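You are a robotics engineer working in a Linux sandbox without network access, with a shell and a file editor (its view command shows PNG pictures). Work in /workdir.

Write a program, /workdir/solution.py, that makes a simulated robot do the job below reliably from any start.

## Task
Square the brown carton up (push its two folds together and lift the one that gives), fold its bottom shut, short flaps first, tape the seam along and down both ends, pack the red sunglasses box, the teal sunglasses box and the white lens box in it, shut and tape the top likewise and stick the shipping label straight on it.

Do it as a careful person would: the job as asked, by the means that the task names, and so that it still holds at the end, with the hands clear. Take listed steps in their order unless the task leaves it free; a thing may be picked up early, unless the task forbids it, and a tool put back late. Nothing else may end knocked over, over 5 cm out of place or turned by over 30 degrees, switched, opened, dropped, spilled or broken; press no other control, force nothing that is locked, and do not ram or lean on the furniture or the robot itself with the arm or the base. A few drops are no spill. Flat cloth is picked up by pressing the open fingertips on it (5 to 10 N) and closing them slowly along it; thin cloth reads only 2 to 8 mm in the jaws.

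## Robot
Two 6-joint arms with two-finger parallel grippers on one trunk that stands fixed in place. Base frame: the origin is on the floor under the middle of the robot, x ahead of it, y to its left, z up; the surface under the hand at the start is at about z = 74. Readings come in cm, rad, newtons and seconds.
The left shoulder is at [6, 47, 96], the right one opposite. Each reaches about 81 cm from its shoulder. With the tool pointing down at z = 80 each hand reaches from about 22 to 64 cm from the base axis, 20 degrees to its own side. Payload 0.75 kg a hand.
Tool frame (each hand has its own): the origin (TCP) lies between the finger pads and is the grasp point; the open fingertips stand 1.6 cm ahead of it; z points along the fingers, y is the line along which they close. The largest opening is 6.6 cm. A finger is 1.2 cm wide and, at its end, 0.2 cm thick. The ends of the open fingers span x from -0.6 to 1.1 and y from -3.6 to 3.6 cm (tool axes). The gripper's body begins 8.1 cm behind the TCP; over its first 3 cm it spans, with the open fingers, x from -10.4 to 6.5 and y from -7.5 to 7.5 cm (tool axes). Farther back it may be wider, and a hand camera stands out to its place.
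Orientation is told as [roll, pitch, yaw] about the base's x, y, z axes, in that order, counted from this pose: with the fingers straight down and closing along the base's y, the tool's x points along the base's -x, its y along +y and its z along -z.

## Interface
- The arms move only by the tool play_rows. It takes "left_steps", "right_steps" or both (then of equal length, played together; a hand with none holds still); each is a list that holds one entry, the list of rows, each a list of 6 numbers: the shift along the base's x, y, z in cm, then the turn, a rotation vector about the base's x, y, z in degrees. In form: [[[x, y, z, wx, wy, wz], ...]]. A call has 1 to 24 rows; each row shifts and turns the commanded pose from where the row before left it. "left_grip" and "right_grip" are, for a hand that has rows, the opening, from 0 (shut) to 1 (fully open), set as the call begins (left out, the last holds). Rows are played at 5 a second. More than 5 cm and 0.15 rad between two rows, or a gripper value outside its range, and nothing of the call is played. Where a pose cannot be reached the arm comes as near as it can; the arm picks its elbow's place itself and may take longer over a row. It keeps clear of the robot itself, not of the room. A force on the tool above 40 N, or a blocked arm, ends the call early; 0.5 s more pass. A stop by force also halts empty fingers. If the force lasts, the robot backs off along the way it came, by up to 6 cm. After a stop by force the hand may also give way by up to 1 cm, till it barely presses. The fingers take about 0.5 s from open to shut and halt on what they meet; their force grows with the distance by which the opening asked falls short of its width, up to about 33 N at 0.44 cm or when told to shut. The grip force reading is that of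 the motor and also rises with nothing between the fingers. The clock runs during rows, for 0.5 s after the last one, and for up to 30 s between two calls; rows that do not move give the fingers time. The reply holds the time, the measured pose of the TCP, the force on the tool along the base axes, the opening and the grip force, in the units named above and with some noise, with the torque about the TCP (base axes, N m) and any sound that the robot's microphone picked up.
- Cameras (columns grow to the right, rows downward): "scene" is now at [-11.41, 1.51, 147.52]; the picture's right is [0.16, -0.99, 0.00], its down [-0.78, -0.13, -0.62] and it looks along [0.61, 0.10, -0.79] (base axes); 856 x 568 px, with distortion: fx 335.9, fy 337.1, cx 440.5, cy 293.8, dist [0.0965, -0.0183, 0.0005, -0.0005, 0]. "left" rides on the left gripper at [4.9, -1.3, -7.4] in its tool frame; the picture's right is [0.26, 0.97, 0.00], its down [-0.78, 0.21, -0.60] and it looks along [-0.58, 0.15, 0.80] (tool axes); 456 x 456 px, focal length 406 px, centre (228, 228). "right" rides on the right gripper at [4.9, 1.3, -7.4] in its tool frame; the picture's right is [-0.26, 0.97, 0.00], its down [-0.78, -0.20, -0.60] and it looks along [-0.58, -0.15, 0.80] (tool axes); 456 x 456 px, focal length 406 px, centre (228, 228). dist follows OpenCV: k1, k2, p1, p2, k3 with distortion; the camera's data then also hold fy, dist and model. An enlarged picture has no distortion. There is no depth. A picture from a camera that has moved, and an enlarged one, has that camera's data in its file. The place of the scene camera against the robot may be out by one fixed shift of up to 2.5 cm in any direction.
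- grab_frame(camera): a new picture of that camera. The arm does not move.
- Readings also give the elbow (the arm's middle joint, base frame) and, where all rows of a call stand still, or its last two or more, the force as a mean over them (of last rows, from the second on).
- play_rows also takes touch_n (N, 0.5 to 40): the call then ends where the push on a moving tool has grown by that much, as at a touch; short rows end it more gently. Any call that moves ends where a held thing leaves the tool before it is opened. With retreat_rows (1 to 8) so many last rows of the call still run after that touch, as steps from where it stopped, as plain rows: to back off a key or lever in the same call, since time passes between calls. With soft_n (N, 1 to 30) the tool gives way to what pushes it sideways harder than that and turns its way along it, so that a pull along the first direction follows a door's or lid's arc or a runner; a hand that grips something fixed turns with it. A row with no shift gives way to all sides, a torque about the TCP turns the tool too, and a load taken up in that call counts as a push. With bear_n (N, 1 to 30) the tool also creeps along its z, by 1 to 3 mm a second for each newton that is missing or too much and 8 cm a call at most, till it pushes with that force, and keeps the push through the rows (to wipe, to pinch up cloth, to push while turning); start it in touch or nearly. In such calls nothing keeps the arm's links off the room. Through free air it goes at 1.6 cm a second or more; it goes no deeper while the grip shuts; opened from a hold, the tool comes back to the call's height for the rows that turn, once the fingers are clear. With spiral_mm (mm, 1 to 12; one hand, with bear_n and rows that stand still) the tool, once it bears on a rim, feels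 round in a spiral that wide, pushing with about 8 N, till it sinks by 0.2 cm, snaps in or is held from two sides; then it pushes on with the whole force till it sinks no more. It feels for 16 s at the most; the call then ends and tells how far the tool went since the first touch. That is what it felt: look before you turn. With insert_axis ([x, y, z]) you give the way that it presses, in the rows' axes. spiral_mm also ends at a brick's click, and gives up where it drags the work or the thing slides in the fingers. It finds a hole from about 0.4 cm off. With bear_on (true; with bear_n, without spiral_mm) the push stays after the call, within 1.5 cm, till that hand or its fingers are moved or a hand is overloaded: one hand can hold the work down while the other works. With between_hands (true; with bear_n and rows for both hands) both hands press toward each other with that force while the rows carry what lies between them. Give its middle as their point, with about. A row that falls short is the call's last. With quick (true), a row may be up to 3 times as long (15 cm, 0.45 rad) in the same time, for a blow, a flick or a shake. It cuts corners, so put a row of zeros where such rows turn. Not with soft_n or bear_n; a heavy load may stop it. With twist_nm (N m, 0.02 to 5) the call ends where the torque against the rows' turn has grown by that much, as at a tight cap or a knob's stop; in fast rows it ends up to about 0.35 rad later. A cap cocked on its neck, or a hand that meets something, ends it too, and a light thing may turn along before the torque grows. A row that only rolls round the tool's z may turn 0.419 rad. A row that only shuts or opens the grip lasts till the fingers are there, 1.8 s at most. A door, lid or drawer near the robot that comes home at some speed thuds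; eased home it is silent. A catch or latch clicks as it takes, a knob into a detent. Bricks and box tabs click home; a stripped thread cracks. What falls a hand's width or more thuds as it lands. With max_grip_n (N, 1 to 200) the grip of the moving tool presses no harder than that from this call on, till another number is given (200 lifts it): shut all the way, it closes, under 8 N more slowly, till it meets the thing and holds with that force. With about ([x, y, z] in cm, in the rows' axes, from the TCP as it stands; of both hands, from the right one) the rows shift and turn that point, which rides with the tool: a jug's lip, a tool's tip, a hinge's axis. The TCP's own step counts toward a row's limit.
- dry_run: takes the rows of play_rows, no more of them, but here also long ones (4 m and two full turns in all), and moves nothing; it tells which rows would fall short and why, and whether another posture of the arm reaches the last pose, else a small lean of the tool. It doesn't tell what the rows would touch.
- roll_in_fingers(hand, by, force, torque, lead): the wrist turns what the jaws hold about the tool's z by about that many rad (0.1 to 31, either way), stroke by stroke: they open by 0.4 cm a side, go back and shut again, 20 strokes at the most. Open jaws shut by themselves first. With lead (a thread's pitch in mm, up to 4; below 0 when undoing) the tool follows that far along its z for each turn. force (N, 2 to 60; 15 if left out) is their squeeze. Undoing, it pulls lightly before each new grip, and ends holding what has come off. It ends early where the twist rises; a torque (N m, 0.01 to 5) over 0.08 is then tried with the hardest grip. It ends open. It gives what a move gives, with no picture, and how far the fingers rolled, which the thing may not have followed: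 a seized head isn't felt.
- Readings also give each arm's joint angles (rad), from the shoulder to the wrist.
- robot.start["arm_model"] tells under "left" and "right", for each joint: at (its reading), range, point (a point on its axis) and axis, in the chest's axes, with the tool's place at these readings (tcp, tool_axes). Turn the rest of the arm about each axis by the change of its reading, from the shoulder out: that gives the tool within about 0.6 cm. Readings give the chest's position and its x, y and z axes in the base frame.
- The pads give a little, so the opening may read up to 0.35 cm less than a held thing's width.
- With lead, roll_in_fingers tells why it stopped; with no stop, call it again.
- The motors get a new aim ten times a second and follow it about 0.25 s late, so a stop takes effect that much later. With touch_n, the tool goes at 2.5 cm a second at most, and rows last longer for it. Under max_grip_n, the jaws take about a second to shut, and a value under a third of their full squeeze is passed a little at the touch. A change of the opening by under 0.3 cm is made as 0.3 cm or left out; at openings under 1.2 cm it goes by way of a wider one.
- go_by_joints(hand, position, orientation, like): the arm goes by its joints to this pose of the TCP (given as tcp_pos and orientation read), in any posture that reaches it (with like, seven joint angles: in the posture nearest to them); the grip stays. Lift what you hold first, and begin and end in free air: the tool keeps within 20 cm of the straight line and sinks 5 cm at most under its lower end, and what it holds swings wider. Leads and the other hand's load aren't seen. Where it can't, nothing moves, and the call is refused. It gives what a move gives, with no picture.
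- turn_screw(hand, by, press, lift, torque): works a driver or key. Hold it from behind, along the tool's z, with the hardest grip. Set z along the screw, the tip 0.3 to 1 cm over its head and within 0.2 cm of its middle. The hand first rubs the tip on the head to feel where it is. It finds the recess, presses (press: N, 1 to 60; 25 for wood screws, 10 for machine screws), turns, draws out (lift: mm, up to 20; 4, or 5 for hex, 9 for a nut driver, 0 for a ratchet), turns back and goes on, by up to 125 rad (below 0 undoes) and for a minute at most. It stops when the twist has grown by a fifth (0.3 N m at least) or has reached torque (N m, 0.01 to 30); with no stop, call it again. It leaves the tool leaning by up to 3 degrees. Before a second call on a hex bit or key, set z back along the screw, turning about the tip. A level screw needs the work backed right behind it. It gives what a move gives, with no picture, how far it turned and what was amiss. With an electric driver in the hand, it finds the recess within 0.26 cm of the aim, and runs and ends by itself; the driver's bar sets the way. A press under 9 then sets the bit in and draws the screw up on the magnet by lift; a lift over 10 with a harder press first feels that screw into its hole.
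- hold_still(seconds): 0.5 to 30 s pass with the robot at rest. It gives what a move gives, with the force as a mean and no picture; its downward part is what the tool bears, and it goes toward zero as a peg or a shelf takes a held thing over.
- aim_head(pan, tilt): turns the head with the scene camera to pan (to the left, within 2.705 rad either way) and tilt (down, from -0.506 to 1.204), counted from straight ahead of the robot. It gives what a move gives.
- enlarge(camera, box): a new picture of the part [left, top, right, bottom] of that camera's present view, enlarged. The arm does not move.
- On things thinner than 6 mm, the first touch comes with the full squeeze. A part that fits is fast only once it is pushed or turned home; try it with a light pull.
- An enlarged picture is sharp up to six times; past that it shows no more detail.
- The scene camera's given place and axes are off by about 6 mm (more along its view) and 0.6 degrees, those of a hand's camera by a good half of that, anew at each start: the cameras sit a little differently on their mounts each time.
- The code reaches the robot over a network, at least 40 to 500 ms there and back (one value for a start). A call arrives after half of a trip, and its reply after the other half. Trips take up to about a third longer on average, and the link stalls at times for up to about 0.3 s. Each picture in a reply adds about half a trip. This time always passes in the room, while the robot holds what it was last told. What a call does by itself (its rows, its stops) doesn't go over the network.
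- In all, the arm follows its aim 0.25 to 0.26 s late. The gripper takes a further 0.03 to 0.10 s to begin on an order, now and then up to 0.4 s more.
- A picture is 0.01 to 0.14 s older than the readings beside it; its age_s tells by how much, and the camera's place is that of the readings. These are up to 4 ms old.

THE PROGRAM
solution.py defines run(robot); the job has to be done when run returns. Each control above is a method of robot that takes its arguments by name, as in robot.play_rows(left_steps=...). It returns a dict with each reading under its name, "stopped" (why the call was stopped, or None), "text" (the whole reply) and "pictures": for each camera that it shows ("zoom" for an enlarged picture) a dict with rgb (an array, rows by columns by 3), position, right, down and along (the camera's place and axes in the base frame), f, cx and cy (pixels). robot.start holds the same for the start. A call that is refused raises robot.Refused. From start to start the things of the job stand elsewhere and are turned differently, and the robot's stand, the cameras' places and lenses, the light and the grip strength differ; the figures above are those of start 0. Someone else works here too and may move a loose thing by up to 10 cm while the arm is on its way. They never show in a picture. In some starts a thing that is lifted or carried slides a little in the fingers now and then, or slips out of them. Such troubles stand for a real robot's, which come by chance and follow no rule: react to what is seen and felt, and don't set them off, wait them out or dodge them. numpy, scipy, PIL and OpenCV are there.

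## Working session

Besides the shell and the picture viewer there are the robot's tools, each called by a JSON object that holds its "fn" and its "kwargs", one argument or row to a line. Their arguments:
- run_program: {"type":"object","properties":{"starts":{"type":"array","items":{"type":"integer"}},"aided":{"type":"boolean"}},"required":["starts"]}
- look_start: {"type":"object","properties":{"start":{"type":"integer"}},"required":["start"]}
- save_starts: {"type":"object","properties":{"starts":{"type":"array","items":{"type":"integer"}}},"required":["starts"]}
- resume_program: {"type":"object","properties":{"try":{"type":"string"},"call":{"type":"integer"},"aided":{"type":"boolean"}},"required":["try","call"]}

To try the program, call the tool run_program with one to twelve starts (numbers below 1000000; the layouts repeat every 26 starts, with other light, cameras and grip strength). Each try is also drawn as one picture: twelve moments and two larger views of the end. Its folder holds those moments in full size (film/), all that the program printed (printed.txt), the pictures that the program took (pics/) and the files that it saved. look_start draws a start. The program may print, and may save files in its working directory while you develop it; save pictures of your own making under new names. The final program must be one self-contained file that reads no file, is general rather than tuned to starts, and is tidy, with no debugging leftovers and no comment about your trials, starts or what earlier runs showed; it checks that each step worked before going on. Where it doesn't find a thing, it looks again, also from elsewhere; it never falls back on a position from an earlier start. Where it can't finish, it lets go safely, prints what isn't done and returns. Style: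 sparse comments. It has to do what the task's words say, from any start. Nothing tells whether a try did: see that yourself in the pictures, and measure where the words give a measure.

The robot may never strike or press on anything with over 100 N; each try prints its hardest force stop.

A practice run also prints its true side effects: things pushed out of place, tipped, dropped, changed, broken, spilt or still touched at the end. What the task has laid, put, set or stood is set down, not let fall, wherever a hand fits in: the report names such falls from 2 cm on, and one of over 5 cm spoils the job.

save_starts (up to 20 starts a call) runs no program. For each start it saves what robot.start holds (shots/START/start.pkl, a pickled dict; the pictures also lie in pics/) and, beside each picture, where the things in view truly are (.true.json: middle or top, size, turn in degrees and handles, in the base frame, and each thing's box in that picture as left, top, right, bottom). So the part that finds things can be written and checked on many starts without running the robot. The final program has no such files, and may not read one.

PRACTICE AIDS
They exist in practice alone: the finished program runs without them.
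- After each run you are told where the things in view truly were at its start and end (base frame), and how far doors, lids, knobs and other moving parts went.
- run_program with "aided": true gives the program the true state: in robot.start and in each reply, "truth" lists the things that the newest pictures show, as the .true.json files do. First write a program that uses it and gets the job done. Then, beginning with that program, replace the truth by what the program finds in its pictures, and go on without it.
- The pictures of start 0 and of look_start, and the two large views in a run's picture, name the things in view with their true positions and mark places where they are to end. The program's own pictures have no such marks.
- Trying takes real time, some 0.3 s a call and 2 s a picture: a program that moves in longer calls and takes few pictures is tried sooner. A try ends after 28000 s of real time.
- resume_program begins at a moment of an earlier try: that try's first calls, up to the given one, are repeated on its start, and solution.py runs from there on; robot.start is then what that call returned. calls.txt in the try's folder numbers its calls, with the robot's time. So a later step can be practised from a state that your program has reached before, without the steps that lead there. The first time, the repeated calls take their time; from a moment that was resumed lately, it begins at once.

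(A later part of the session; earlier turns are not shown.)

```bash
cd /workdir && cat dev/drop.py && cat dev/log.py && wc -l src/*.py
```

```text
def run(robot):
    j = Job(Logged(robot)); rig = j.rig
    j.persist(j.calibrate, 2); j.look(); j.find_gun(); j.find_label(); j.find_boxes()
    label = j.eye.sheet(j.peek("left", j.label.centre, far=26), j.label.centre, j.label.yaw); j.rest()
    note("LABEL", j.label.centre, label and label.centre, TRUTH.get("shipping label", {}).get("centre"))
    dice = np.random.default_rng(int(100 * rig.reading("left")[0][0] + j.label.centre[1]))
    def truth(tag):
        t = TRUTH.get("red tape gun", {}); g = j.items.get("gun")
        note(tag, rig.robot.n, g and (g.centre.round(1), round(g.yaw), g.roll), "| truth", t.get("centre"), t.get("yaw"), t.get("tilt"))
    for trial in range(4):
        try:
            j.find_gun(); j.take_gun()
            s = Stroke(j.eye, j.station(ON_BOTTOM)); path = s.path(); via = shifted(path[0], vec(-10, -14, 0))
            qa, qb = rig.joints("right"), roomiest("right", [via] + path)[1]
            t = dice.uniform(0.35, 1)
            if qa[4] * qb[4] > 0 and t < 0.9:
                rig.move({"right": [reached("right", qa + u * (qb - qa)) for u in np.linspace(0, t, 12)[1:]]}, speed=10, turning=20)
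            else:
                j.enter("right", [via] + path)
            rig.grip("right", OPEN); rig.load["right"] = np.zeros((0, 4)); note("DROP", t)
        except (Trouble, robot.Refused) as e:
            note("TROUBLE take", e); j.let_go()
        for _ in range(5):
            try:
                j.rest(); astray = j.gun_astray(); truth("SEEN")
                if not astray: break
                j.fetch_gun()
            except (Trouble, robot.Refused) as e:
                note("TROUBLE", rig.robot.n, e); j.let_go()
                if isinstance(e, NoWay) or "seen" in str(e): return
        else:
            return


np.set_printoptions(suppress=True, precision=2, linewidth=200, legacy="1.25")
TRUTH, NOTES = {}, open("notes.txt", "w")


def note(*a):
    print("  ", *a, file=NOTES, flush=True)


class Logged:
    """Writes every call to log.txt."""
    def __init__(self, robot):
        self.r, self.start, self.Refused, self.n, self.f, self.rig = robot, robot.start, robot.Refused, 0, open("log.txt", "w"), None

    def __getattr__(self, name):
        def call(**kw):
            s = getattr(self.r, name)(**kw)
            self.n += 1
            if "truth" in s:
                TRUTH.update({t["name"].replace("brown carton ", ""): dict(t, n=self.n) for t in s["truth"]})
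            line = "%d %s %s" % (self.n, name[:5], {k: (round(v, 2) if isinstance(v, float) else v) for k, v in kw.items() if "steps" not in k and k not in ("position", "orientation", "like", "box")} or "")
            for side in SIDES:
                if side + "_steps" in kw or kw.get("hand") == side or name == "hold_still":
                    R = Rotation.from_euler("xyz", s[side + "_orientation"]).as_matrix() @ DOWN
                    d = np.sum(kw.get(side + "_steps", [[[0] * 6]])[0], 0)
                    line += " %s d%s tip%s F%s g%.1f" % (side[0].upper(), np.round(d[:3], 1), np.round(vec(*s[side + "_tcp_pos"]) + 1.6 * R[:, 2], 1), np.round(s[side + "_wrist_force"]), s[side + "_finger_gap"])
            self.f.write(line + (" STOP " + str(s["stopped"]) if s.get("stopped") else "") + " " + str(s.get("sound", "") or "") + "\n")
            if "out of reach" in s.get("text", ""):
                self.f.write("   TEXT " + " ".join(l for l in s["text"].splitlines() if "reach" in l)[:600] + str([np.degrees(s[k + "_joint angles"]).round() for k in SIDES]) + "\n")
            self.f.flush()
            return s
        return call


def mark(j, tag):
    """A point to resume from."""
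    import pickle
    if not isinstance(j.rig.robot, Logged):
        return
    def flat(o):
        return ("obj", type(o).__name__, {k: v for k, v in o.__dict__.items() if k != "rgb"}) if isinstance(o, (Item, Carton, View)) else {k: flat(v) for k, v in o.items()} if isinstance(o, dict) else type(o)(map(flat, o)) if type(o) in (tuple, list) else o
    n = j.rig.robot.n + globals().get("BASE", 0)
    keep = {"job": flat({k: v for k, v in j.__dict__.items() if k not in ("rig", "eye")}), "order": j.rig.order, "offsets": j.rig.offsets, "lost": j.rig.lost, "load": j.rig.load, "n": n,
            "eye": flat({k: v for k, v in j.eye.__dict__.items() if k in ("correction", "near", "edge", "sightings", "touches")})}
    if keep["eye"].get("frame"): keep["eye"]["frame"] = dict(keep["eye"]["frame"], rgb=np.zeros((568, 856, 3), np.uint8)[:0])
    pickle.dump(keep, open("mark_%d.pkl" % n, "wb"))
    note("MARK", tag, n, "t=%.0f" % j.rig.state["clock"])
    j.rig.robot.f.write("MARK %s\n" % tag)


def resumed(robot):
    import pickle, base64
    global BASE
    def back(o):
        if isinstance(o, tuple) and len(o) == 3 and isinstance(o[0], str) and o[0] == "obj":
            x = object.__new__(globals()[o[1]]); x.__dict__.update(o[2]); return x
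        return {k: back(v) for k, v in o.items()} if isinstance(o, dict) else type(o)(map(back, o)) if type(o) in (tuple, list) else o
    keep = pickle.loads(base64.b64decode(STATE))
    j = Job(Logged(robot))
    j.__dict__.update(back(keep["job"])); j.eye.__dict__.update(back(keep["eye"]))
    j.eye.scene()
    j.rig.order, j.rig.offsets, j.rig.lost, BASE = keep["order"], keep["offsets"], keep["lost"], keep["n"]
    j.rig.load = keep.get("load", j.rig.load)
    return j




def show(self, tag, p=None, r=24):
    if tag == "wall":
        s, was = p, p.hold
        free = s.at; s.hold = self.gun_held(was); A = s.axes.T @ self.rig.pose("right")[1] @ gun_in_hand(s.hold)[1]
        note("WALL", self.rig.robot.n, "aim", s.aim, "free", free, "true", s.at, "rise %.0f" % np.degrees(np.arctan2(-A[2, 0], -A[0, 0])), "axis", A[:, 2]); s.hold = was
        return
    t = {k.replace(" flap", "").replace("bottom", "B").replace("top", "T"): round(v["now"]) for k, v in TRUTH.items() if "now" in v and v["n"] >= self.rig.robot.n - 3}
    if any(w in tag for w in SHOW):
        self.zoom(vec(42, -10, 85) if p is None else p, r)
        note("show", tag, self.rig.robot.n)


Eye.show, SHOW, TROUBLES, LAST = show, ("inside", "left", "before pinch"), 4, 99
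_persist_look = Job.look


def look(self):
    K = _persist_look(self)
    t = TRUTH.get("brown carton", {})
    a = {k.split()[0][0] + k.split()[1][0]: round(v["now"]) for k, v in TRUTH.items() if "now" in v and v["n"] >= self.rig.robot.n - 2}
    note("LOOK", self.rig.robot.n + globals().get("BASE", 0), "lies" if K.lies else "z%.0f" % K.middle[2], Eye.row(K).round(1), "| truth", t.get("centre"), t.get("yaw"), str(a).replace("'", "").replace(": ", ""))
    return K


Job.look = look


def run(robot):
    import time
    j = resumed(robot) if "STATE" in globals() and robot.start["clock"] > 1 else Job(Logged(robot))
    try:
        for i, (what, step, rounds) in enumerate(j.steps()):
            if getattr(j, "stage", 0) <= i <= LAST:
                j.stage = i
                j.persist(step, rounds)
        j.rest()
        print("DONE")
    except Trouble as trouble:
        print("FAILED", what, trouble)
    print("cpu", round(time.process_time()))
   444 src/10_core.py
   245 src/20_things.py
   259 src/30_sight.py
   289 src/40_eye.py
   651 src/50_job.py
   203 src/60_tape.py
    72 src/70_label.py
   197 src/80_run.py
   139 src/base.py
  2499 total
```

```bash
cd /workdir && cat src/60_tape.py
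```

```text
    # ------------------------------------------------------------ the tape

    def take_gun(self):
        rig = self.rig
        gun, options = self.items["gun"], []
        for twist in range(-12, 13, 4):
            at = gun.at(*GUN_GRIP), turn(EZ, twist) @ gun.axes @ GUN_TAKEN
            options.append((abs(twist) / 25, [shifted(at, z * EZ) for z in (15, 9, 0)]))
        path = self.plan("right", options, self.around("gun"), 4.6)
        self.enter("right", path[1:], 4.6)
        if self.reach_down("right", path[2], 7) and norm(self.eye.hub_error(self.eye.zoom(gun.centre, 20), gun)) < 1.2:
            rig.settle("right", path[2][0])
            rig.grip("right", 0, max_grip_n=200)
            note("gap gun", rig.gap("right"))
        if abs(rig.gap("right") - GUN_HANDLE[1]) > 0.7:
            rig.grip("right", 4.6)
            rig.nudge("right", 9 * EZ, speed=4)
            raise Trouble("the tape gun isn't where it was")
        self.gun_place = self.gun_place or (gun, rig.aim["right"])
        del self.items["gun"]
        rig.nudge("right", 15 * EZ, speed=4)
        middle, axes = gun_in_hand(GUN_HOLD)
        rig.load["right"] = np.c_[middle + GUN_BALLS[:, :3] @ axes.T, GUN_BALLS[:, 3]]

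    def return_gun(self):
        rig, (gun, at) = self.rig, self.gun_place
        self.enter("right", [shifted(at, 15 * EZ), at])
        rig.move({"right": shifted(at, 6 * EZ)}, speed=4)
        rig.move({"right": at}, speed=2)
        self.eye.show("gun down", gun.centre, 16)
        rig.grip("right", 4.6)
        rig.load["right"], self.items["gun"] = np.zeros((0, 4)), gun
        rig.nudge("right", 10 * EZ, speed=4)

    def gun_astray(self):
        self.find_gun()
        gun, home = self.items["gun"], self.gun_place[0] if self.gun_place else self.items["gun"]
        return gun.roll != 0 or norm(gun.centre - home.centre) > 4.5 or abs(wrap(gun.yaw - home.yaw)) > 24

    def fetch_gun(self):
        """Draws a fallen gun toward its place by the handle, and rolls it toward the side that it has to lie on."""
        rig, gun, blocks = self.rig, self.items["gun"], self.around("gun")
        home = self.gun_place[0] if self.gun_place else gun
        rolls = {0: [0], 90: [45], -90: [-45], 180: [255, 105]}[gun.roll]
        options = []
        for share, yaw, roll in product((1, 0.7, 0.4), range(-180, 181, 30), rolls):
            turning = wrap(home.yaw - gun.yaw) + yaw
            way = [resting_gun(gun.centre + t * share * (home.centre - gun.centre), gun.yaw + s * turning, gun.roll, gun.rise)
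                   for t, s in ((0, 0), (0.35, 0.1), (0.7, 0.4), (0.9, 0.7), (1, 1))]
            rolled = [resting_gun(way[-1].centre, way[-1].yaw, r, gun.rise) for r in np.linspace(gun.roll, roll, 3)[1:]]
            room = min(distance(g.centre + GUN_BALLS[:, :3] @ g.axes.T, b).min() for g in way[2:] + rolled for b in blocks) - 3
            for x, lean, q, aside in product((-5.5, -9), range(-45, 46, 15), (1, -1), (0, -18, 18)) if abs(turning) < 200 else ():
                grasp = vec(x, -1.7, 0), gun.axes.T @ tool(sin(lean) * heading(gun.yaw) - cos(lean) * EZ, q * gun.axes[:, 2 if gun.rise else 1])
                path = [gun.held(grasp, 9), gun.held(grasp)] + [g.held(grasp, 2.5) for g in way] + [g.held(grasp, 1) for g in rolled]
                path[:3] = [(p, turn(gun.axes[:, 0], aside) @ R) for p, R in path[:3]]
                cost = 3 * (1 - share) + abs(yaw) / (150 if gun.roll else 40) + max(0, 2 - room) + abs(lean - 10) / 60 - x / 8 + abs(aside) / 12
                options.append((cost, path + [backed(path[-1], 7)], (share, yaw, roll, x, lean, q, aside)))
        path, _ = self.plan("right", options, blocks, 5.0)
        self.done.append("fetch")
        self.enter("right", path, OPEN)
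        if self.reach_down("right", path[1], 6):
            del self.items["gun"]
            rig.grip("right", 0, max_grip_n=200)
            note("gap gun", rig.gap("right"))
            if rig.gap("right") > 1:
                rig.move({"right": path[2:-1]}, speed=6, turning=20)
            rig.grip("right", OPEN)
        rig.move({"right": backed(rig.aim["right"], 8)}, speed=5)

    def hold_seam(self, stroke):
        """Presses both long flaps shut with the left fingers, near the end that is taped last."""
        rig, (way, across, _) = self.rig, stroke.axes.T
        gun = np.vstack([rig.balls("right", stroke.pose(x, 0, 1, stroke.TOP), 2.2) for x in (-13, -7, -2)])
        options = []
        for lean, q, x in product((20, 30, 40, 50), (1, -1), (7, 8.5, 10)):
            R = tool(-cos(lean) * EZ - sin(lean) * way, q * across)
            options.append((lean / 60 + (x - 7) / 6, [tip(stroke.place(x, 0, z), R) for z in (9, 3, 0)]))
        hold = self.plan("left", options, self.around("carton"), OPEN, [gun])
        self.enter("left", hold, OPEN)
        rig.move({"left": hold[1]}, speed=5)
        rig.move({"left": shifted(hold[2], 0.5 * EZ)}, speed=3, gaps={"left": 4.0})
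        rig.move({"left": shifted(hold[2], -2.2 * EZ)}, speed=3, gaps={"left": 3.0})

    def keep_track(self):
        """Follows the carton, whose flaps are shut now, if it has given way to a hand."""
        K = self.carton
        K.flaps = dict.fromkeys(FLAPS, 90.0)
        q = self.eye.carton_moved(K, 0.7)
        if q:
            self.carton = Carton(level(q, K.middle[2]), heading(q[2]), EZ, K.corner, K.flaps)
        return self.carton

    def beside(self, stroke):
        """The left hand's way to hold the carton down beside the seam."""
        rig, (way, across, _) = self.rig, stroke.axes.T
        gun = np.vstack([rig.balls("right", pose) for pose in stroke.path()[3:]])
        options = []
        for lean, aside, q, x in product((20, 30, 40, 50), range(-30, 31, 15), (1, -1), (-3, 0, 3, 6)):
            R = tool(-cos(lean) * EZ + sin(lean) * across + sin(aside) * way, q * way)
            options.append((lean / 80 + abs(aside) / 60, [tip(stroke.place(x, -6.3, z), R) for z in (6.5, 0)]))
        return self.plan("left", options, self.around("carton"), 4.0, [gun])

    def lay_tape(self, stroke):
        """Rolls up one end, along the seam and down the other end."""
        rig, end = self.rig, stroke.END
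        self.hold_seam(stroke)
        stroke.lay_on(self.keep_track())
        beside = self.beside(stroke)
        path = stroke.path()
        self.enter("right", [shifted(path[0], vec(-10, -14, 0))] + path)
        rig.move({"right": path[0]}, speed=10)
        stroke.look()
        stroke.step(0, -6)
        stroke.go(-end - 2, stroke.DOWN, stroke.steepest())
        stroke.wall(1, -0.2, 1.2, 2.2, 3.2)
        stroke.follow(self.keep_track())
        stroke.go(-10.6, 2.3, stroke.TOP)
        for x in (-10.8, -10.8, -11.3, -8, -5.5, -3):
            stroke.along(x)
        rig.move({"left": [shifted(rig.aim["left"], 4 * EZ), shifted(rig.aim["left"], 8 * EZ + 2 * stroke.axes[:, 0])]}, speed=6)
        self.enter("left", beside, 4.0)
        rig.move({"left": shifted(beside[1], -1.4 * EZ)}, speed=4)
        stroke.follow(self.keep_track())
        for x in (-3, 0, 3, 6, 9, 11, 11.5):
            stroke.along(x)
        stroke.step(0, 4.5)
        stroke.go(end + 1.8, 2, stroke.NEAR)
        stroke.go(end + 1.5, -2, stroke.NEAR)
        stroke.wall(-1, -1, stroke.DOWN)
        stroke.step(2.5, 0)
        stroke.step(0, 14)
        self.eye.show("taped", stroke.origin, 20)
        rig.nudge("left", 6 * EZ, speed=6)
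        self.rest("left")
        rig.move({"right": [stroke.pose(x, 0, 9, rise) for x, rise in ((8, 45), (0, 70), (-12, 90))]}, speed=10, turning=20)

    def tape_seen(self, stroke):
        """Where there is tape: along the seam, and down the ends."""
        way, across, _ = stroke.axes.T
        view, end = self.eye.zoom(stroke.origin, 20), Carton.LONG + Carton.BOARD
        found = self.eye.tape_on(view, [stroke.place(x, 0, 0) for x in range(-11, 12, 2)] + [stroke.place(end, 0, -z) for z in (1, 3)], across)
        if found.all():
            view = self.peek("right", stroke.place(-end, 0, -2), unit(EZ - way), 24)
            found = np.r_[found, self.eye.tape_on(view, [stroke.place(-end, 0, -z) for z in (1, 3)], across)]
        note("tape", found.astype(int))
        return found

    # ------------------------------------------------------------ moving the shut carton

    def clasp(self, steps, swings):
        """Takes the carton by its ends, between two finger pads, and carries it through the steps.

        Each gives the point between the pads, the carton's turn about the upright and the part of the hands' roll."""
        K, rig, ends = self.carton, self.rig, self.ends("short")
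        axis = np.cross(EZ, K.b * np.sign(K.b[0]))

        def options(side):
            _, u, _ = K.hinge(*ends[side])
            for first, swing, q in product(range(-60, 16, 15), swings, (1, -1)):
                R = tool(sin(50) * u - cos(50) * EZ, q * (cos(50) * u + sin(50) * EZ))
                path = []
                for p, yaw, part in steps:
                    S = turn(EZ, yaw) @ turn(axis, first + part * swing) @ R
                    path.append(tip(p - 12.36 * turn(EZ, yaw) @ u + OPEN / 2 * q * S[:, 1], S))
                cost = (swings[0] - swing) / 50 + abs(first + 0.4 * swings[0]) / 100
                ready = [shifted(path[0], 4 * EZ - 5.5 * u), shifted(path[0], -2.5 * u)]
                yield cost, ready + path + [shifted(path[-1], -4.5 * turn(EZ, yaw) @ u)], u, (first, swing, q)

        plan = self.pair(options, self.around("carton"), OPEN)
        paths, inward = ({s: plan[s][i] for s in SIDES} for i in (0, 1))
        self.approach(paths, OPEN)
        rig.move({s: paths[s][1] for s in SIDES}, speed=6)
        for s in SIDES:
            rig.settle(s, paths[s][1][0])
        spans = []
        while len(spans) < 3 or spans[-3] - spans[-1] > 0.5 or spans[-1] > 2.5:
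            if len(spans) > 10:
                raise Trouble("the carton isn't between the hands")
            rig.move({s: shifted(rig.aim[s], (0.5 if spans else 1.5) * inward[s]) for s in SIDES}, speed=3)
            spans.append(sum((paths[s][2][0] - rig.pose(s)[0]) @ inward[s] for s in SIDES))
        lag = {s: rig.aim[s][0] - paths[s][2][0] for s in SIDES}
        for i, (_, yaw, _) in enumerate(steps[1:] + steps[-1:]):
            rig.move({s: shifted(paths[s][3 + i], turn(EZ, yaw) @ lag[s]) for s in SIDES}, speed=4, turning=15)
            self.eye.show("clasp %d" % i, K.middle, 24)
        rig.move({s: shifted(rig.aim[s], 7 * EZ) for s in SIDES})

    def shift(self, goal):
        K = self.carton
        start, end, yaw = K.top - 3 * EZ, goal.top - 3 * EZ, wrap(goal.yaw - K.yaw, 180)
        self.clasp([(start, 0, 0), (start + 2.5 * EZ, 0, 0), (end + 2.5 * EZ, yaw, 0), (end, yaw, 0)], (0,))
        self.carton = Carton(goal.middle, heading(K.yaw + yaw), EZ, K.corner, K.flaps)

    def tip_over(self):
        """Lifts the carton by a top corner of each end and rolls it onto its side."""
        K = self.carton
        away = K.b * np.sign(K.b[0])
        axis, edge = np.cross(EZ, away), vec(41, -14.3, TABLE) - 9.6 * away
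        start = K.top - 6.3 * away - 2.3 * EZ
        over = [edge + turn(axis, t - 90) @ (16.8 * away + 15.2 * EZ) for t in (32, 45, 60, 76, 90)]
        steps = [(start, 0), (start + 4 * EZ, 0.25), (level((start + over[0]) / 2, over[0][2] + 1.5), 0.6), (over[0] + 1.5 * EZ, 1)] + [(p, 1) for p in over[1:]]
        self.clasp([(p, 0, part) for p, part in steps], (75, 60, 45, 30))
        self.carton = Carton.lying(edge + 13.6 * away, azimuth(away) - 90, 90, True)
```

```bash
cd /workdir && cat src/80_run.py; grep -E "DROP|SEEN|TROUBLE|plan|gun " runs/100_start9/notes.txt | cut -c1-220 | head -40
```

```text
    # ------------------------------------------------------------ the steps: each looks, does what is missing and tells when all is done

    def showings(self, side, view):
        """Varied poses in which the shut fingertips stand out against the table, in an order that is quick to go through."""
        dice, found = np.random.default_rng(0), []
        blocks = self.around() + [block((50, 0, TABLE), np.eye(3), (70, 200, 19))]
        dark = ndimage.maximum_filter(blur(view.colour("black"), 1), int(7 * view.pixels_per_cm(vec(40, 0, TABLE))))
        for _ in range(4000):
            p = dice.uniform((24, -60, 86), (50, 25, 102))
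            ray, z = unit(p - view.origin), leaning(dice.uniform(-180, 180), dice.uniform(10, 90))[:, 2]
            behind = view.on_plane(view.project(p), TABLE)
            if abs(z @ ray) > cos(45) or view.at(dark, p) > 0.7 or behind[0] > self.near + 46 or not 4 < self.edge - behind[1] < 116:
                continue
            for pose in (tip(p, tool(z, k * np.cross(z, ray))) for k in (1, -1)):
                balls, q = arm_balls(side, *pose)[6:], postures(side, *pose)[0][0]
                d = balls[:, :3] - p
                hiding = (d @ ray < 0) & (np.linalg.norm(np.cross(d, ray), axis=1) < balls[:, 3] + 2.5)
                if not hiding.any() and margin(side, [pose], q)[0] > 20 and merit(side, [pose], blocks, floor=1.5) > 1.5:
                    found.append((q[3], pose))
                    break
            if len(found) == 14:
                break
        return [pose for _, pose in sorted(found, key=lambda f: f[0])], blocks

    def calibrate(self):
        rig = self.rig
        rig.state = rig.robot.aim_head(pan=0.0, tilt=0.9)
        self.rest()
        self.near, self.edge = self.eye.table()
        view = self.eye.scene()
        for side in SIDES:
            poses, blocks = self.showings(side, view)
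            for pose in poses:
                try:
                    rig.travel(side, [pose], blocks, 0)
                except NoWay:
                    continue
                self.eye.fingertips(side)
            self.rest(side)
        if min(sum(s[0] == side for s in self.eye.sightings) for side in SIDES) < 5:
            raise Trouble("the fingertips aren't to be seen")
        self.eye.calibrate()
        self.near, self.edge = self.eye.table()
        return True

    def look(self):
        self.rest()
        mishaps = [Carton.lying(PLACE, -90, 90 if self.taped else 20, self.taped > 0), self.station(ON_BOTTOM if self.taped else ON_FLAPS)]
        self.carton = self.eye.carton(self.carton or Carton.lying(PLACE, -90, 2), self.seen + mishaps[:1 + len(self.seen)])
        self.seen = [self.carton]
        return self.carton

    def off(self, goal):
        K = self.carton
        return norm(level(K.middle - goal.middle, 0)) + abs(wrap(K.yaw - goal.yaw, 180)) / 4

    def prepare(self):
        self.look()
        self.find_gun()
        self.find_label()
        self.find_boxes()
        elsewhere, goal = self.flat_spot()
        if self.make_room(goal):
            return False
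        if not elsewhere or self.done.count("drag") > 3:
            return True
        self.done.append("drag")
        self.shift_flat(goal)

    def stand(self):
        K = self.look()
        if K.up[2] > 0.5:
            return True
        if K.corner < 65:
            self.open_up()
            self.carton = K = self.eye.carton(self.carton)
        if K.corner >= 26 - 5 * min(3, self.done.count("open")):
            self.stand_up([Carton(vec(max(38, self.near + 13), y, ON_FLAPS), heading(yaw), corner=45) for y, yaw in ((-5, -62), (-7, -50), (-2, -76), (-5, -76))])

    def shut(self):
        K = self.look()
        goal, cramped, self.cramped = self.station(K.middle[2]), self.cramped, False
        short, long = ([K.flaps[kind, k] for k in (-1, 1)] for kind in ("short", "long"))
        if K.lies:
            self.turn_over() if self.taped else self.stand()
        elif max(short) < 20 and (abs(K.corner - 90) > 4 or self.off(goal) > 3.5 - 2 * cramped):
            self.square(goal)
        elif self.off(goal) > 7 - 5 * cramped:
            self.shift(goal)
        elif min(short) < 22:
            self.fold()
        elif min(short) < 66 and max(long) < 25 and self.done.count("tuck") < 2:
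            self.tuck(134 if K.middle[2] == ON_FLAPS else 127)
        elif min(long) < 25 and "press" not in self.done:
            self.bend_long([k for k in (-1, 1) if K.flaps["long", k] < 25], max(long) < 25)
        elif self.done.count("press") < 1 + (min(long) < 42):
            self.press_long()
        else:
            return True

    def tape(self):
        K = self.look()
        stroke, cramped, self.cramped = Stroke(self.eye, K), self.cramped, False
        found, goal = self.tape_seen(stroke), self.station(K.middle[2])
        if found.all():
            self.taped += 1
            return True
        if K.sealed and found[:12].sum() < 4:
            K.flaps = dict(zip(FLAPS, (86.0, 86.0, 55.0, 55.0)))
            return False
        if self.off(goal) > 2 and (cramped or K.middle[0] < self.near + 9.5 or roomiest("right", stroke.path())[0] < 10):
            return self.shift(goal)
        if self.gun_astray():
            return self.fetch_gun()
        self.take_gun()
        self.lay_tape(stroke)
        self.return_gun()

    def tidy(self):
        self.look()
        try:
            return not self.gun_astray() or self.done.count("fetch") > 3 or self.fetch_gun()
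        except NoWay:
            print("the tape gun can't be put back")
            return True

    def turn_over(self):
        K, P = self.look(), self.packing_place
        if K.middle[2] == ON_BOTTOM:
            return True
        if K.middle[2] == ON_FLAPS:
            return self.tip_over()
        W = self.station(ON_BOTTOM)
        self.stand_up([Carton(P.middle + t * (W.middle - P.middle), heading(P.yaw + t * wrap(W.yaw - P.yaw, 180))) for t in (0, 0.3, 0.6, 1)])

    def fill(self):
        K = self.look()
        if self.off(self.packing_place) > 3 and len(self.packed) < len(BOXES):
            return self.square(self.packing_place)
        if set(BOXES) - set(self.items):
            self.packed = self.eye.inside(self.peek("left", K.middle, far=28), K)
            self.rest()
        missing = [name for name in BOXES if name not in self.packed]
        if not missing:
            return True
        self.find_boxes()
        try:
            self.pack(missing[0], LANES[missing[0]])
        except NoWay:
            if missing[0] not in self.items:
                raise
            self.park(missing[0], self.work_zones())

    def stick(self):
        K = self.look()
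        label = self.eye.label_on(K)
        if label:
            self.rub_label(label)
            return True
        self.find_label()
        goal = self.label_place(-1)
        self.lay_label(goal, self.take_label(self.label, goal))

    def let_go(self):
        """Puts down what the hands hold and takes them away."""
        rig = self.rig
        if len(rig.load["right"]) == len(GUN_BALLS) and rig.gap("right") > 1:
            rig.nudge("right", 8 * EZ, speed=5)
            self.return_gun()
        for side in SIDES:
            rig.grip(side, max(3.0, min(OPEN, rig.gap(side) + 2)))
            rig.load[side] = np.zeros((0, 4))
        self.rest()

    def persist(self, step, rounds):
        troubles = 0
        for _ in range(rounds):
            try:
                mark(self, step.__name__)
                if step():
                    return self.done.clear()
            except (Trouble, self.rig.robot.Refused) as trouble:
                print("%s: %s" % (step.__name__, trouble))
                note("TROUBLE", self.rig.robot.n, trouble)
                troubles, self.cramped = troubles + 1, isinstance(trouble, NoWay)
                if troubles > TROUBLES:
                    raise
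                self.let_go()
        raise Trouble("it doesn't come right")

    def steps(self):
        return [("find the hands in the camera's view", self.calibrate, 2), ("make room for the work", self.prepare, 16), ("square the carton up", self.stand, 8),
                ("fold the bottom shut", self.shut, 14), ("tape the bottom", self.tape, 14), ("put the tape gun back", self.tidy, 8),
                ("turn the carton over", self.turn_over, 6), ("pack the boxes", self.fill, 14),
                ("fold the top shut", self.shut, 14), ("tape the top", self.tape, 14), ("put the tape gun back", self.tidy, 8),
                ("stick the label on", self.stick, 6)]
   gun [ 49.11 -50.15  76.9 ] 3.8 0 [(93, 0.6), (15, 0.09), (9, 0.07), (57, 0.43)]
   plan left 2.0 
   gun [ 49.11 -50.15  76.9 ] 3.8 0 [(93, 0.6), (15, 0.09), (9, 0.07), (57, 0.43)]
   plan right 1.89 
   gap gun 2.18
   DROP 0.7769437458391956
   gun [ 52.48 -36.01  76.9 ] 116.7 0 [(91, 0.6), (17, 0.15), (8, 0.07), (50, 0.44)]
   SEEN 115 (array([ 52.2, -35.7,  76.9]), 117, 0) | truth [52.7, -35.8, 77.1] 115.0 3
   plan right 1.94 (1, 0, 0, -5.5, 15, 1, 0)
   gap gun 2.18
   gun [ 47.76 -50.4   76.9 ] 8.0 0 [(93, 0.59), (15, 0.09), (11, 0.08), (59, 0.44)]
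   SEEN 128 (array([ 47.2, -50.1,  76.9]), 8, 0) | truth [48.4, -50.5, 76.9] 8.0 0
   gun [ 47.76 -50.4   76.9 ] 8.0 0 [(93, 0.59), (15, 0.09), (11, 0.08), (59, 0.44)]
   plan right 2.0 
   gap gun 2.18
   DROP 0.6382181539153501
   gun [ 61.58 -43.11  76.9 ] 101.2 0 [(103, 0.66), (25, 0.19), (13, 0.11), (59, 0.5)]
   SEEN 147 (array([ 61. , -42.8,  76.9]), 101, 0) | truth [62.0, -43.1, 76.9] 100.0 0
   TROUBLE 147 the right arm finds no way to work there
```

```bash
cd /workdir && cat tmp/g2.py; cat tmp/off.py; sed -n 1,140p src/50_job.py
```

```text
exec(open('/workdir/tmp/off.py').read())
for H in (ON_FLAPS,):
  for p,yaw,rest in (((65,-40),95,1),((58,-45),125,0),((55,-45),60,0),((55,-50),10,3),((56,-44),90,3),((50,-52),180,3),((58,-50),-60,2),((62,-38),170,0),((40,-45),-100,0),((50,-55),20,1)):
    j=job(26,40); j.carton=j.station(H); j.gun_place=(resting_gun((48,-52),8),None); j.items['gun']=resting_gun(p,yaw,*GUN_RESTS[rest])
    def enter(*a,**k): raise Planned()
    j.enter=enter; t0=time.time(); r=room(j.fetch_gun); print(p,yaw,GUN_RESTS[rest],r,N[-1][-1] if N else '',round(time.time()-t0,1),flush=True)
import sys, glob, pickle, json, time, types
exec("".join(open(f).read() for f in sorted(glob.glob('/workdir/src/[1-8]*.py'))))
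np.set_printoptions(suppress=True,precision=1,linewidth=200,legacy="1.25")
sys.path.insert(0,'/workdir/tmp'); from fake import Fake
N=[]
def note(*a): N.append(a)
def mark(*a): pass
class Planned(Exception): pass
Eye.show=lambda *a,**k:None
def job(near=22,edge=40,k=1):
    j=Job(Fake(types.SimpleNamespace(**globals()),k)); j.near,j.edge=near,edge
    def stop(*a,**k): raise Planned()
    j.approach=stop; return j
def room(f,*a):
    N.clear()
    try: f(*a)
    except Planned: pass
    except NoWay: return N[-1][1] if N and N[-1][0]=='pair' else -9
    return N[-1][1] if N[-1][0]=='pair' else N[-1][2]
def back(o):
    if isinstance(o, tuple) and len(o) == 3 and isinstance(o[0], str) and o[0] == "obj":
        x = object.__new__(globals()[o[1]]); x.__dict__.update(o[2]); return x
    return {k: back(v) for k, v in o.items()} if isinstance(o, dict) else type(o)(map(back, o)) if type(o) in (tuple, list) else o
def from_mark(run,n):
    keep=pickle.load(open(glob.glob('/workdir/runs/%s*/mark_%d.pkl'%(run,n))[0],'rb')); j=job(); j.__dict__.update(back(keep['job'])); j.eye.__dict__.update(back(keep['eye'])); return j
def put(j,side,q):
    f=j.rig.robot; f.put(side,*reached(side,vec(*q)),vec(*q)); j.rig.state=f.st; j.rig.order[side]=j.rig.reading(side)
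def shot(run,call,j,scale=0.5):
    import os,re
    d=sorted(glob.glob('/workdir/runs/%s*'%run))[-1]
    z=sorted(glob.glob(d+'/pics/*zoom.png'),key=lambda f:int(os.path.basename(f).split('_')[0]))
    calls=[int(l.split()[0]) for l in open(d+'/log.txt') if re.match(r'\d+ enlar',l)]
    m=dict(zip(calls[::-1],z[::-1])); f=m[min(c for c in m if c>=call)]
    p=json.load(open(f[:-4]+'.json')); p['rgb']=cv2.imread(f)[:,:,::-1].copy(); return View(p,j.eye.correction,scale)
def draw(view,panels,col=(0,255,0)):
    im=view.rgb.astype(np.uint8).copy()
    for m,u,v in panels: cv2.polylines(im,[view.project(np.array([m+u+v,m+u-v,m-u-v,m-u+v])).round().astype(np.int32)],True,col,1)
    return im


# ---------------------------------------------------------------- the job

REST = {"left": (vec(27, 52, 108), DOWN), "right": (vec(27, -52, 108), DOWN)}


def slope(R, way):
    """How far the shut fingers' face toward way overhangs (above 0) or slopes back, for each cm of height."""
    edges = np.array([(x, y, -1) for x in (0.16, -0.4) for y in (-0.45, 0.45)]) @ R.T
    return (edges @ way / np.maximum(edges[:, 2], 0.05)).max()


def leading(R, way):
    """The height of the shut fingertips' foremost corner over their lowest."""
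    corners = np.array(list(product((-0.55, 0.55), (-0.125, 0.125), [0]))) @ R.T
    return corners[np.argmax(corners @ way), 2] - corners[:, 2].min()


def arc(pose_at, start, end, step=12.0):
    return [pose_at(t) for t in np.linspace(start, end, int(abs(end - start) / step) + 2)[1:]]


class Job:
    def __init__(self, robot):
        self.rig = Rig(robot)
        self.eye = Eye(self.rig)
        self.near, self.edge = 17.0, 40.0
        self.carton, self.label, self.gun_place, self.taped = None, None, None, 0
        self.items, self.parked, self.packed = {}, set(), set()
        self.done, self.cramped, self.seen = [], False, []

    # ------------------------------------------------------------ moving about

    def around(self, *without):
        """All that the arms have to keep clear of: the stand, the leaflet, the wall with its shelf, and the things."""
        found = [*STAND, block((self.near + 58.5, self.edge - 60, TABLE + 8), turn(EY, 20), (21, 66, 34))]
        found += [block((self.near + x + 20, 0, z), np.eye(3), (40, 300, h)) for x, z, h in ((62, 100, 120), (39, 150, 34))]
        for name, item in self.items.items():
            if name not in without:
                found += item.blocks()
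        return found + ([] if "carton" in without or self.carton is None else self.carton.blocks())

    def plan(self, side, options, blocks, gap=0.0, others=None):
        best = choose(side, options, blocks, gap, others)
        if best is None or best[0] < 0:
            raise NoWay("the %s arm finds no way to work there" % side)
        note("plan", side, round(best[0], 2), best[-1] if isinstance(best[-1], tuple) else "")
        return best[1] if len(best) == 2 else best[1:]

    def station(self, height):
        """Where the carton stands to be shut and taped."""
        return Carton(vec(max(PLACE[0], self.near + 11), PLACE[1], height), heading(SEAM))

    @property
    def packing_place(self):
        x = max(33, self.near + 11)
        return Carton(vec(x, 47 - np.sqrt(55.5 ** 2 - (x - 6) ** 2), ON_BOTTOM), heading(-60))

    def enter(self, side, path, gap=None):
        self.rig.travel(side, path, self.around(), gap)

    def approach(self, paths, gap):
        """Brings the hands to the start of their paths, and makes sure that the carton is still where it was."""
        for side, path in paths.items():
            self.enter(side, path, gap)
        if self.eye.carton_moved(self.carton):
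            raise Trouble("the carton has been moved")

    def expect(self, kind, angle):
        self.carton.flaps.update({flap: max(t, angle) for flap, t in self.carton.flaps.items() if flap[0] == kind})

    def pinch(self, poses):
        """Shuts the fingers on flaps while the hands go to these poses."""
        rig = self.rig
        rig.move(poses, speed=4, gaps=dict.fromkeys(poses, 0), max_grip_n=200)
        rig.move(poses)
        note("pinch", [rig.gap(side) for side in poses])
        self.eye.show("pinched")
        if min(rig.gap(side) for side in poses) < 0.1:
            raise Trouble("the fingers have missed a flap")

    def rest(self, *sides):
        for side in sides or SIDES:
            self.enter(side, [REST[side]])

    def peek(self, side, target, toward=EZ, far=32):
        """The view of a hand's camera onto a point, from about this direction."""
        k = 1 if side == "left" else -1
        lens, sight = vec(4.9, -1.3 * k, -7.4), tool(vec(-0.58, 0.15 * k, 0.8), EY)
        options = []
        for (yaw, tilt), roll in product([(0, 0), *product(range(0, 360, 60), (0.2, 0.5))], range(0, 360, 45)):
            R = tool(-toward - tilt * heading(yaw), heading(roll))
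            options.append((3 * tilt, [(target - far * R[:, 2] - R @ sight.T @ lens, R @ sight.T)]))
        self.enter(side, self.plan(side, options, self.around(), OPEN), OPEN)
        return self.eye.hand(side)

    def views(self, side):
        """The scene camera's view, and then others from a hand over its half of the table."""
        yield self.eye.scene()
        for x, y in product((14, 34), (14, 36) if side == "left" else (92, 70)):
            try:
                yield self.peek(side, vec(self.near + x, self.edge - y, TABLE), far=40)
            except NoWay:
                continue

    def find(self, side, what, finder):
        for view in self.views(side):
            found = finder(view)
            if found:
                return found
        raise Trouble("%s isn't to be seen" % what)

    def find_gun(self):
        self.items["gun"] = self.find("right", "the tape gun", lambda view: self.eye.gun(view, self.carton))

    def find_label(self):
        self.label = self.find("left", "the label", self.eye.label_on_feeder)
        self.items["feeder"] = Item(self.label.at(1.4, 0, 0), self.label.yaw, FEEDER)

    def find_boxes(self):
        K, missing = self.carton, set(BOXES) - self.packed
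        avoid = [self.items[name].block(1.5) for name in ("gun", "feeder")] + [block(K.middle, K.axes, (24, 17, 11))] * (not K.lies)

        def finder(view):
            found = self.eye.boxes(view, sorted(missing), avoid, K)
            self.items.update(found)
            missing.difference_update(found)
            return not missing

        self.find("left", "a box", finder)

    # ------------------------------------------------------------ the boxes

    def reach_down(self, side, pose, height):
        """Lowers the open hand onto a thing; if it meets something on the way it goes back up."""
        rig = self.rig
        rig.move({side: shifted(pose, height * EZ)}, speed=6)
        rig.settle(side, pose[0] + height * EZ)
        rig.touch(side, (pose[0][2] + 0.5 - rig.pose(side)[0][2]) * EZ, 9)
```

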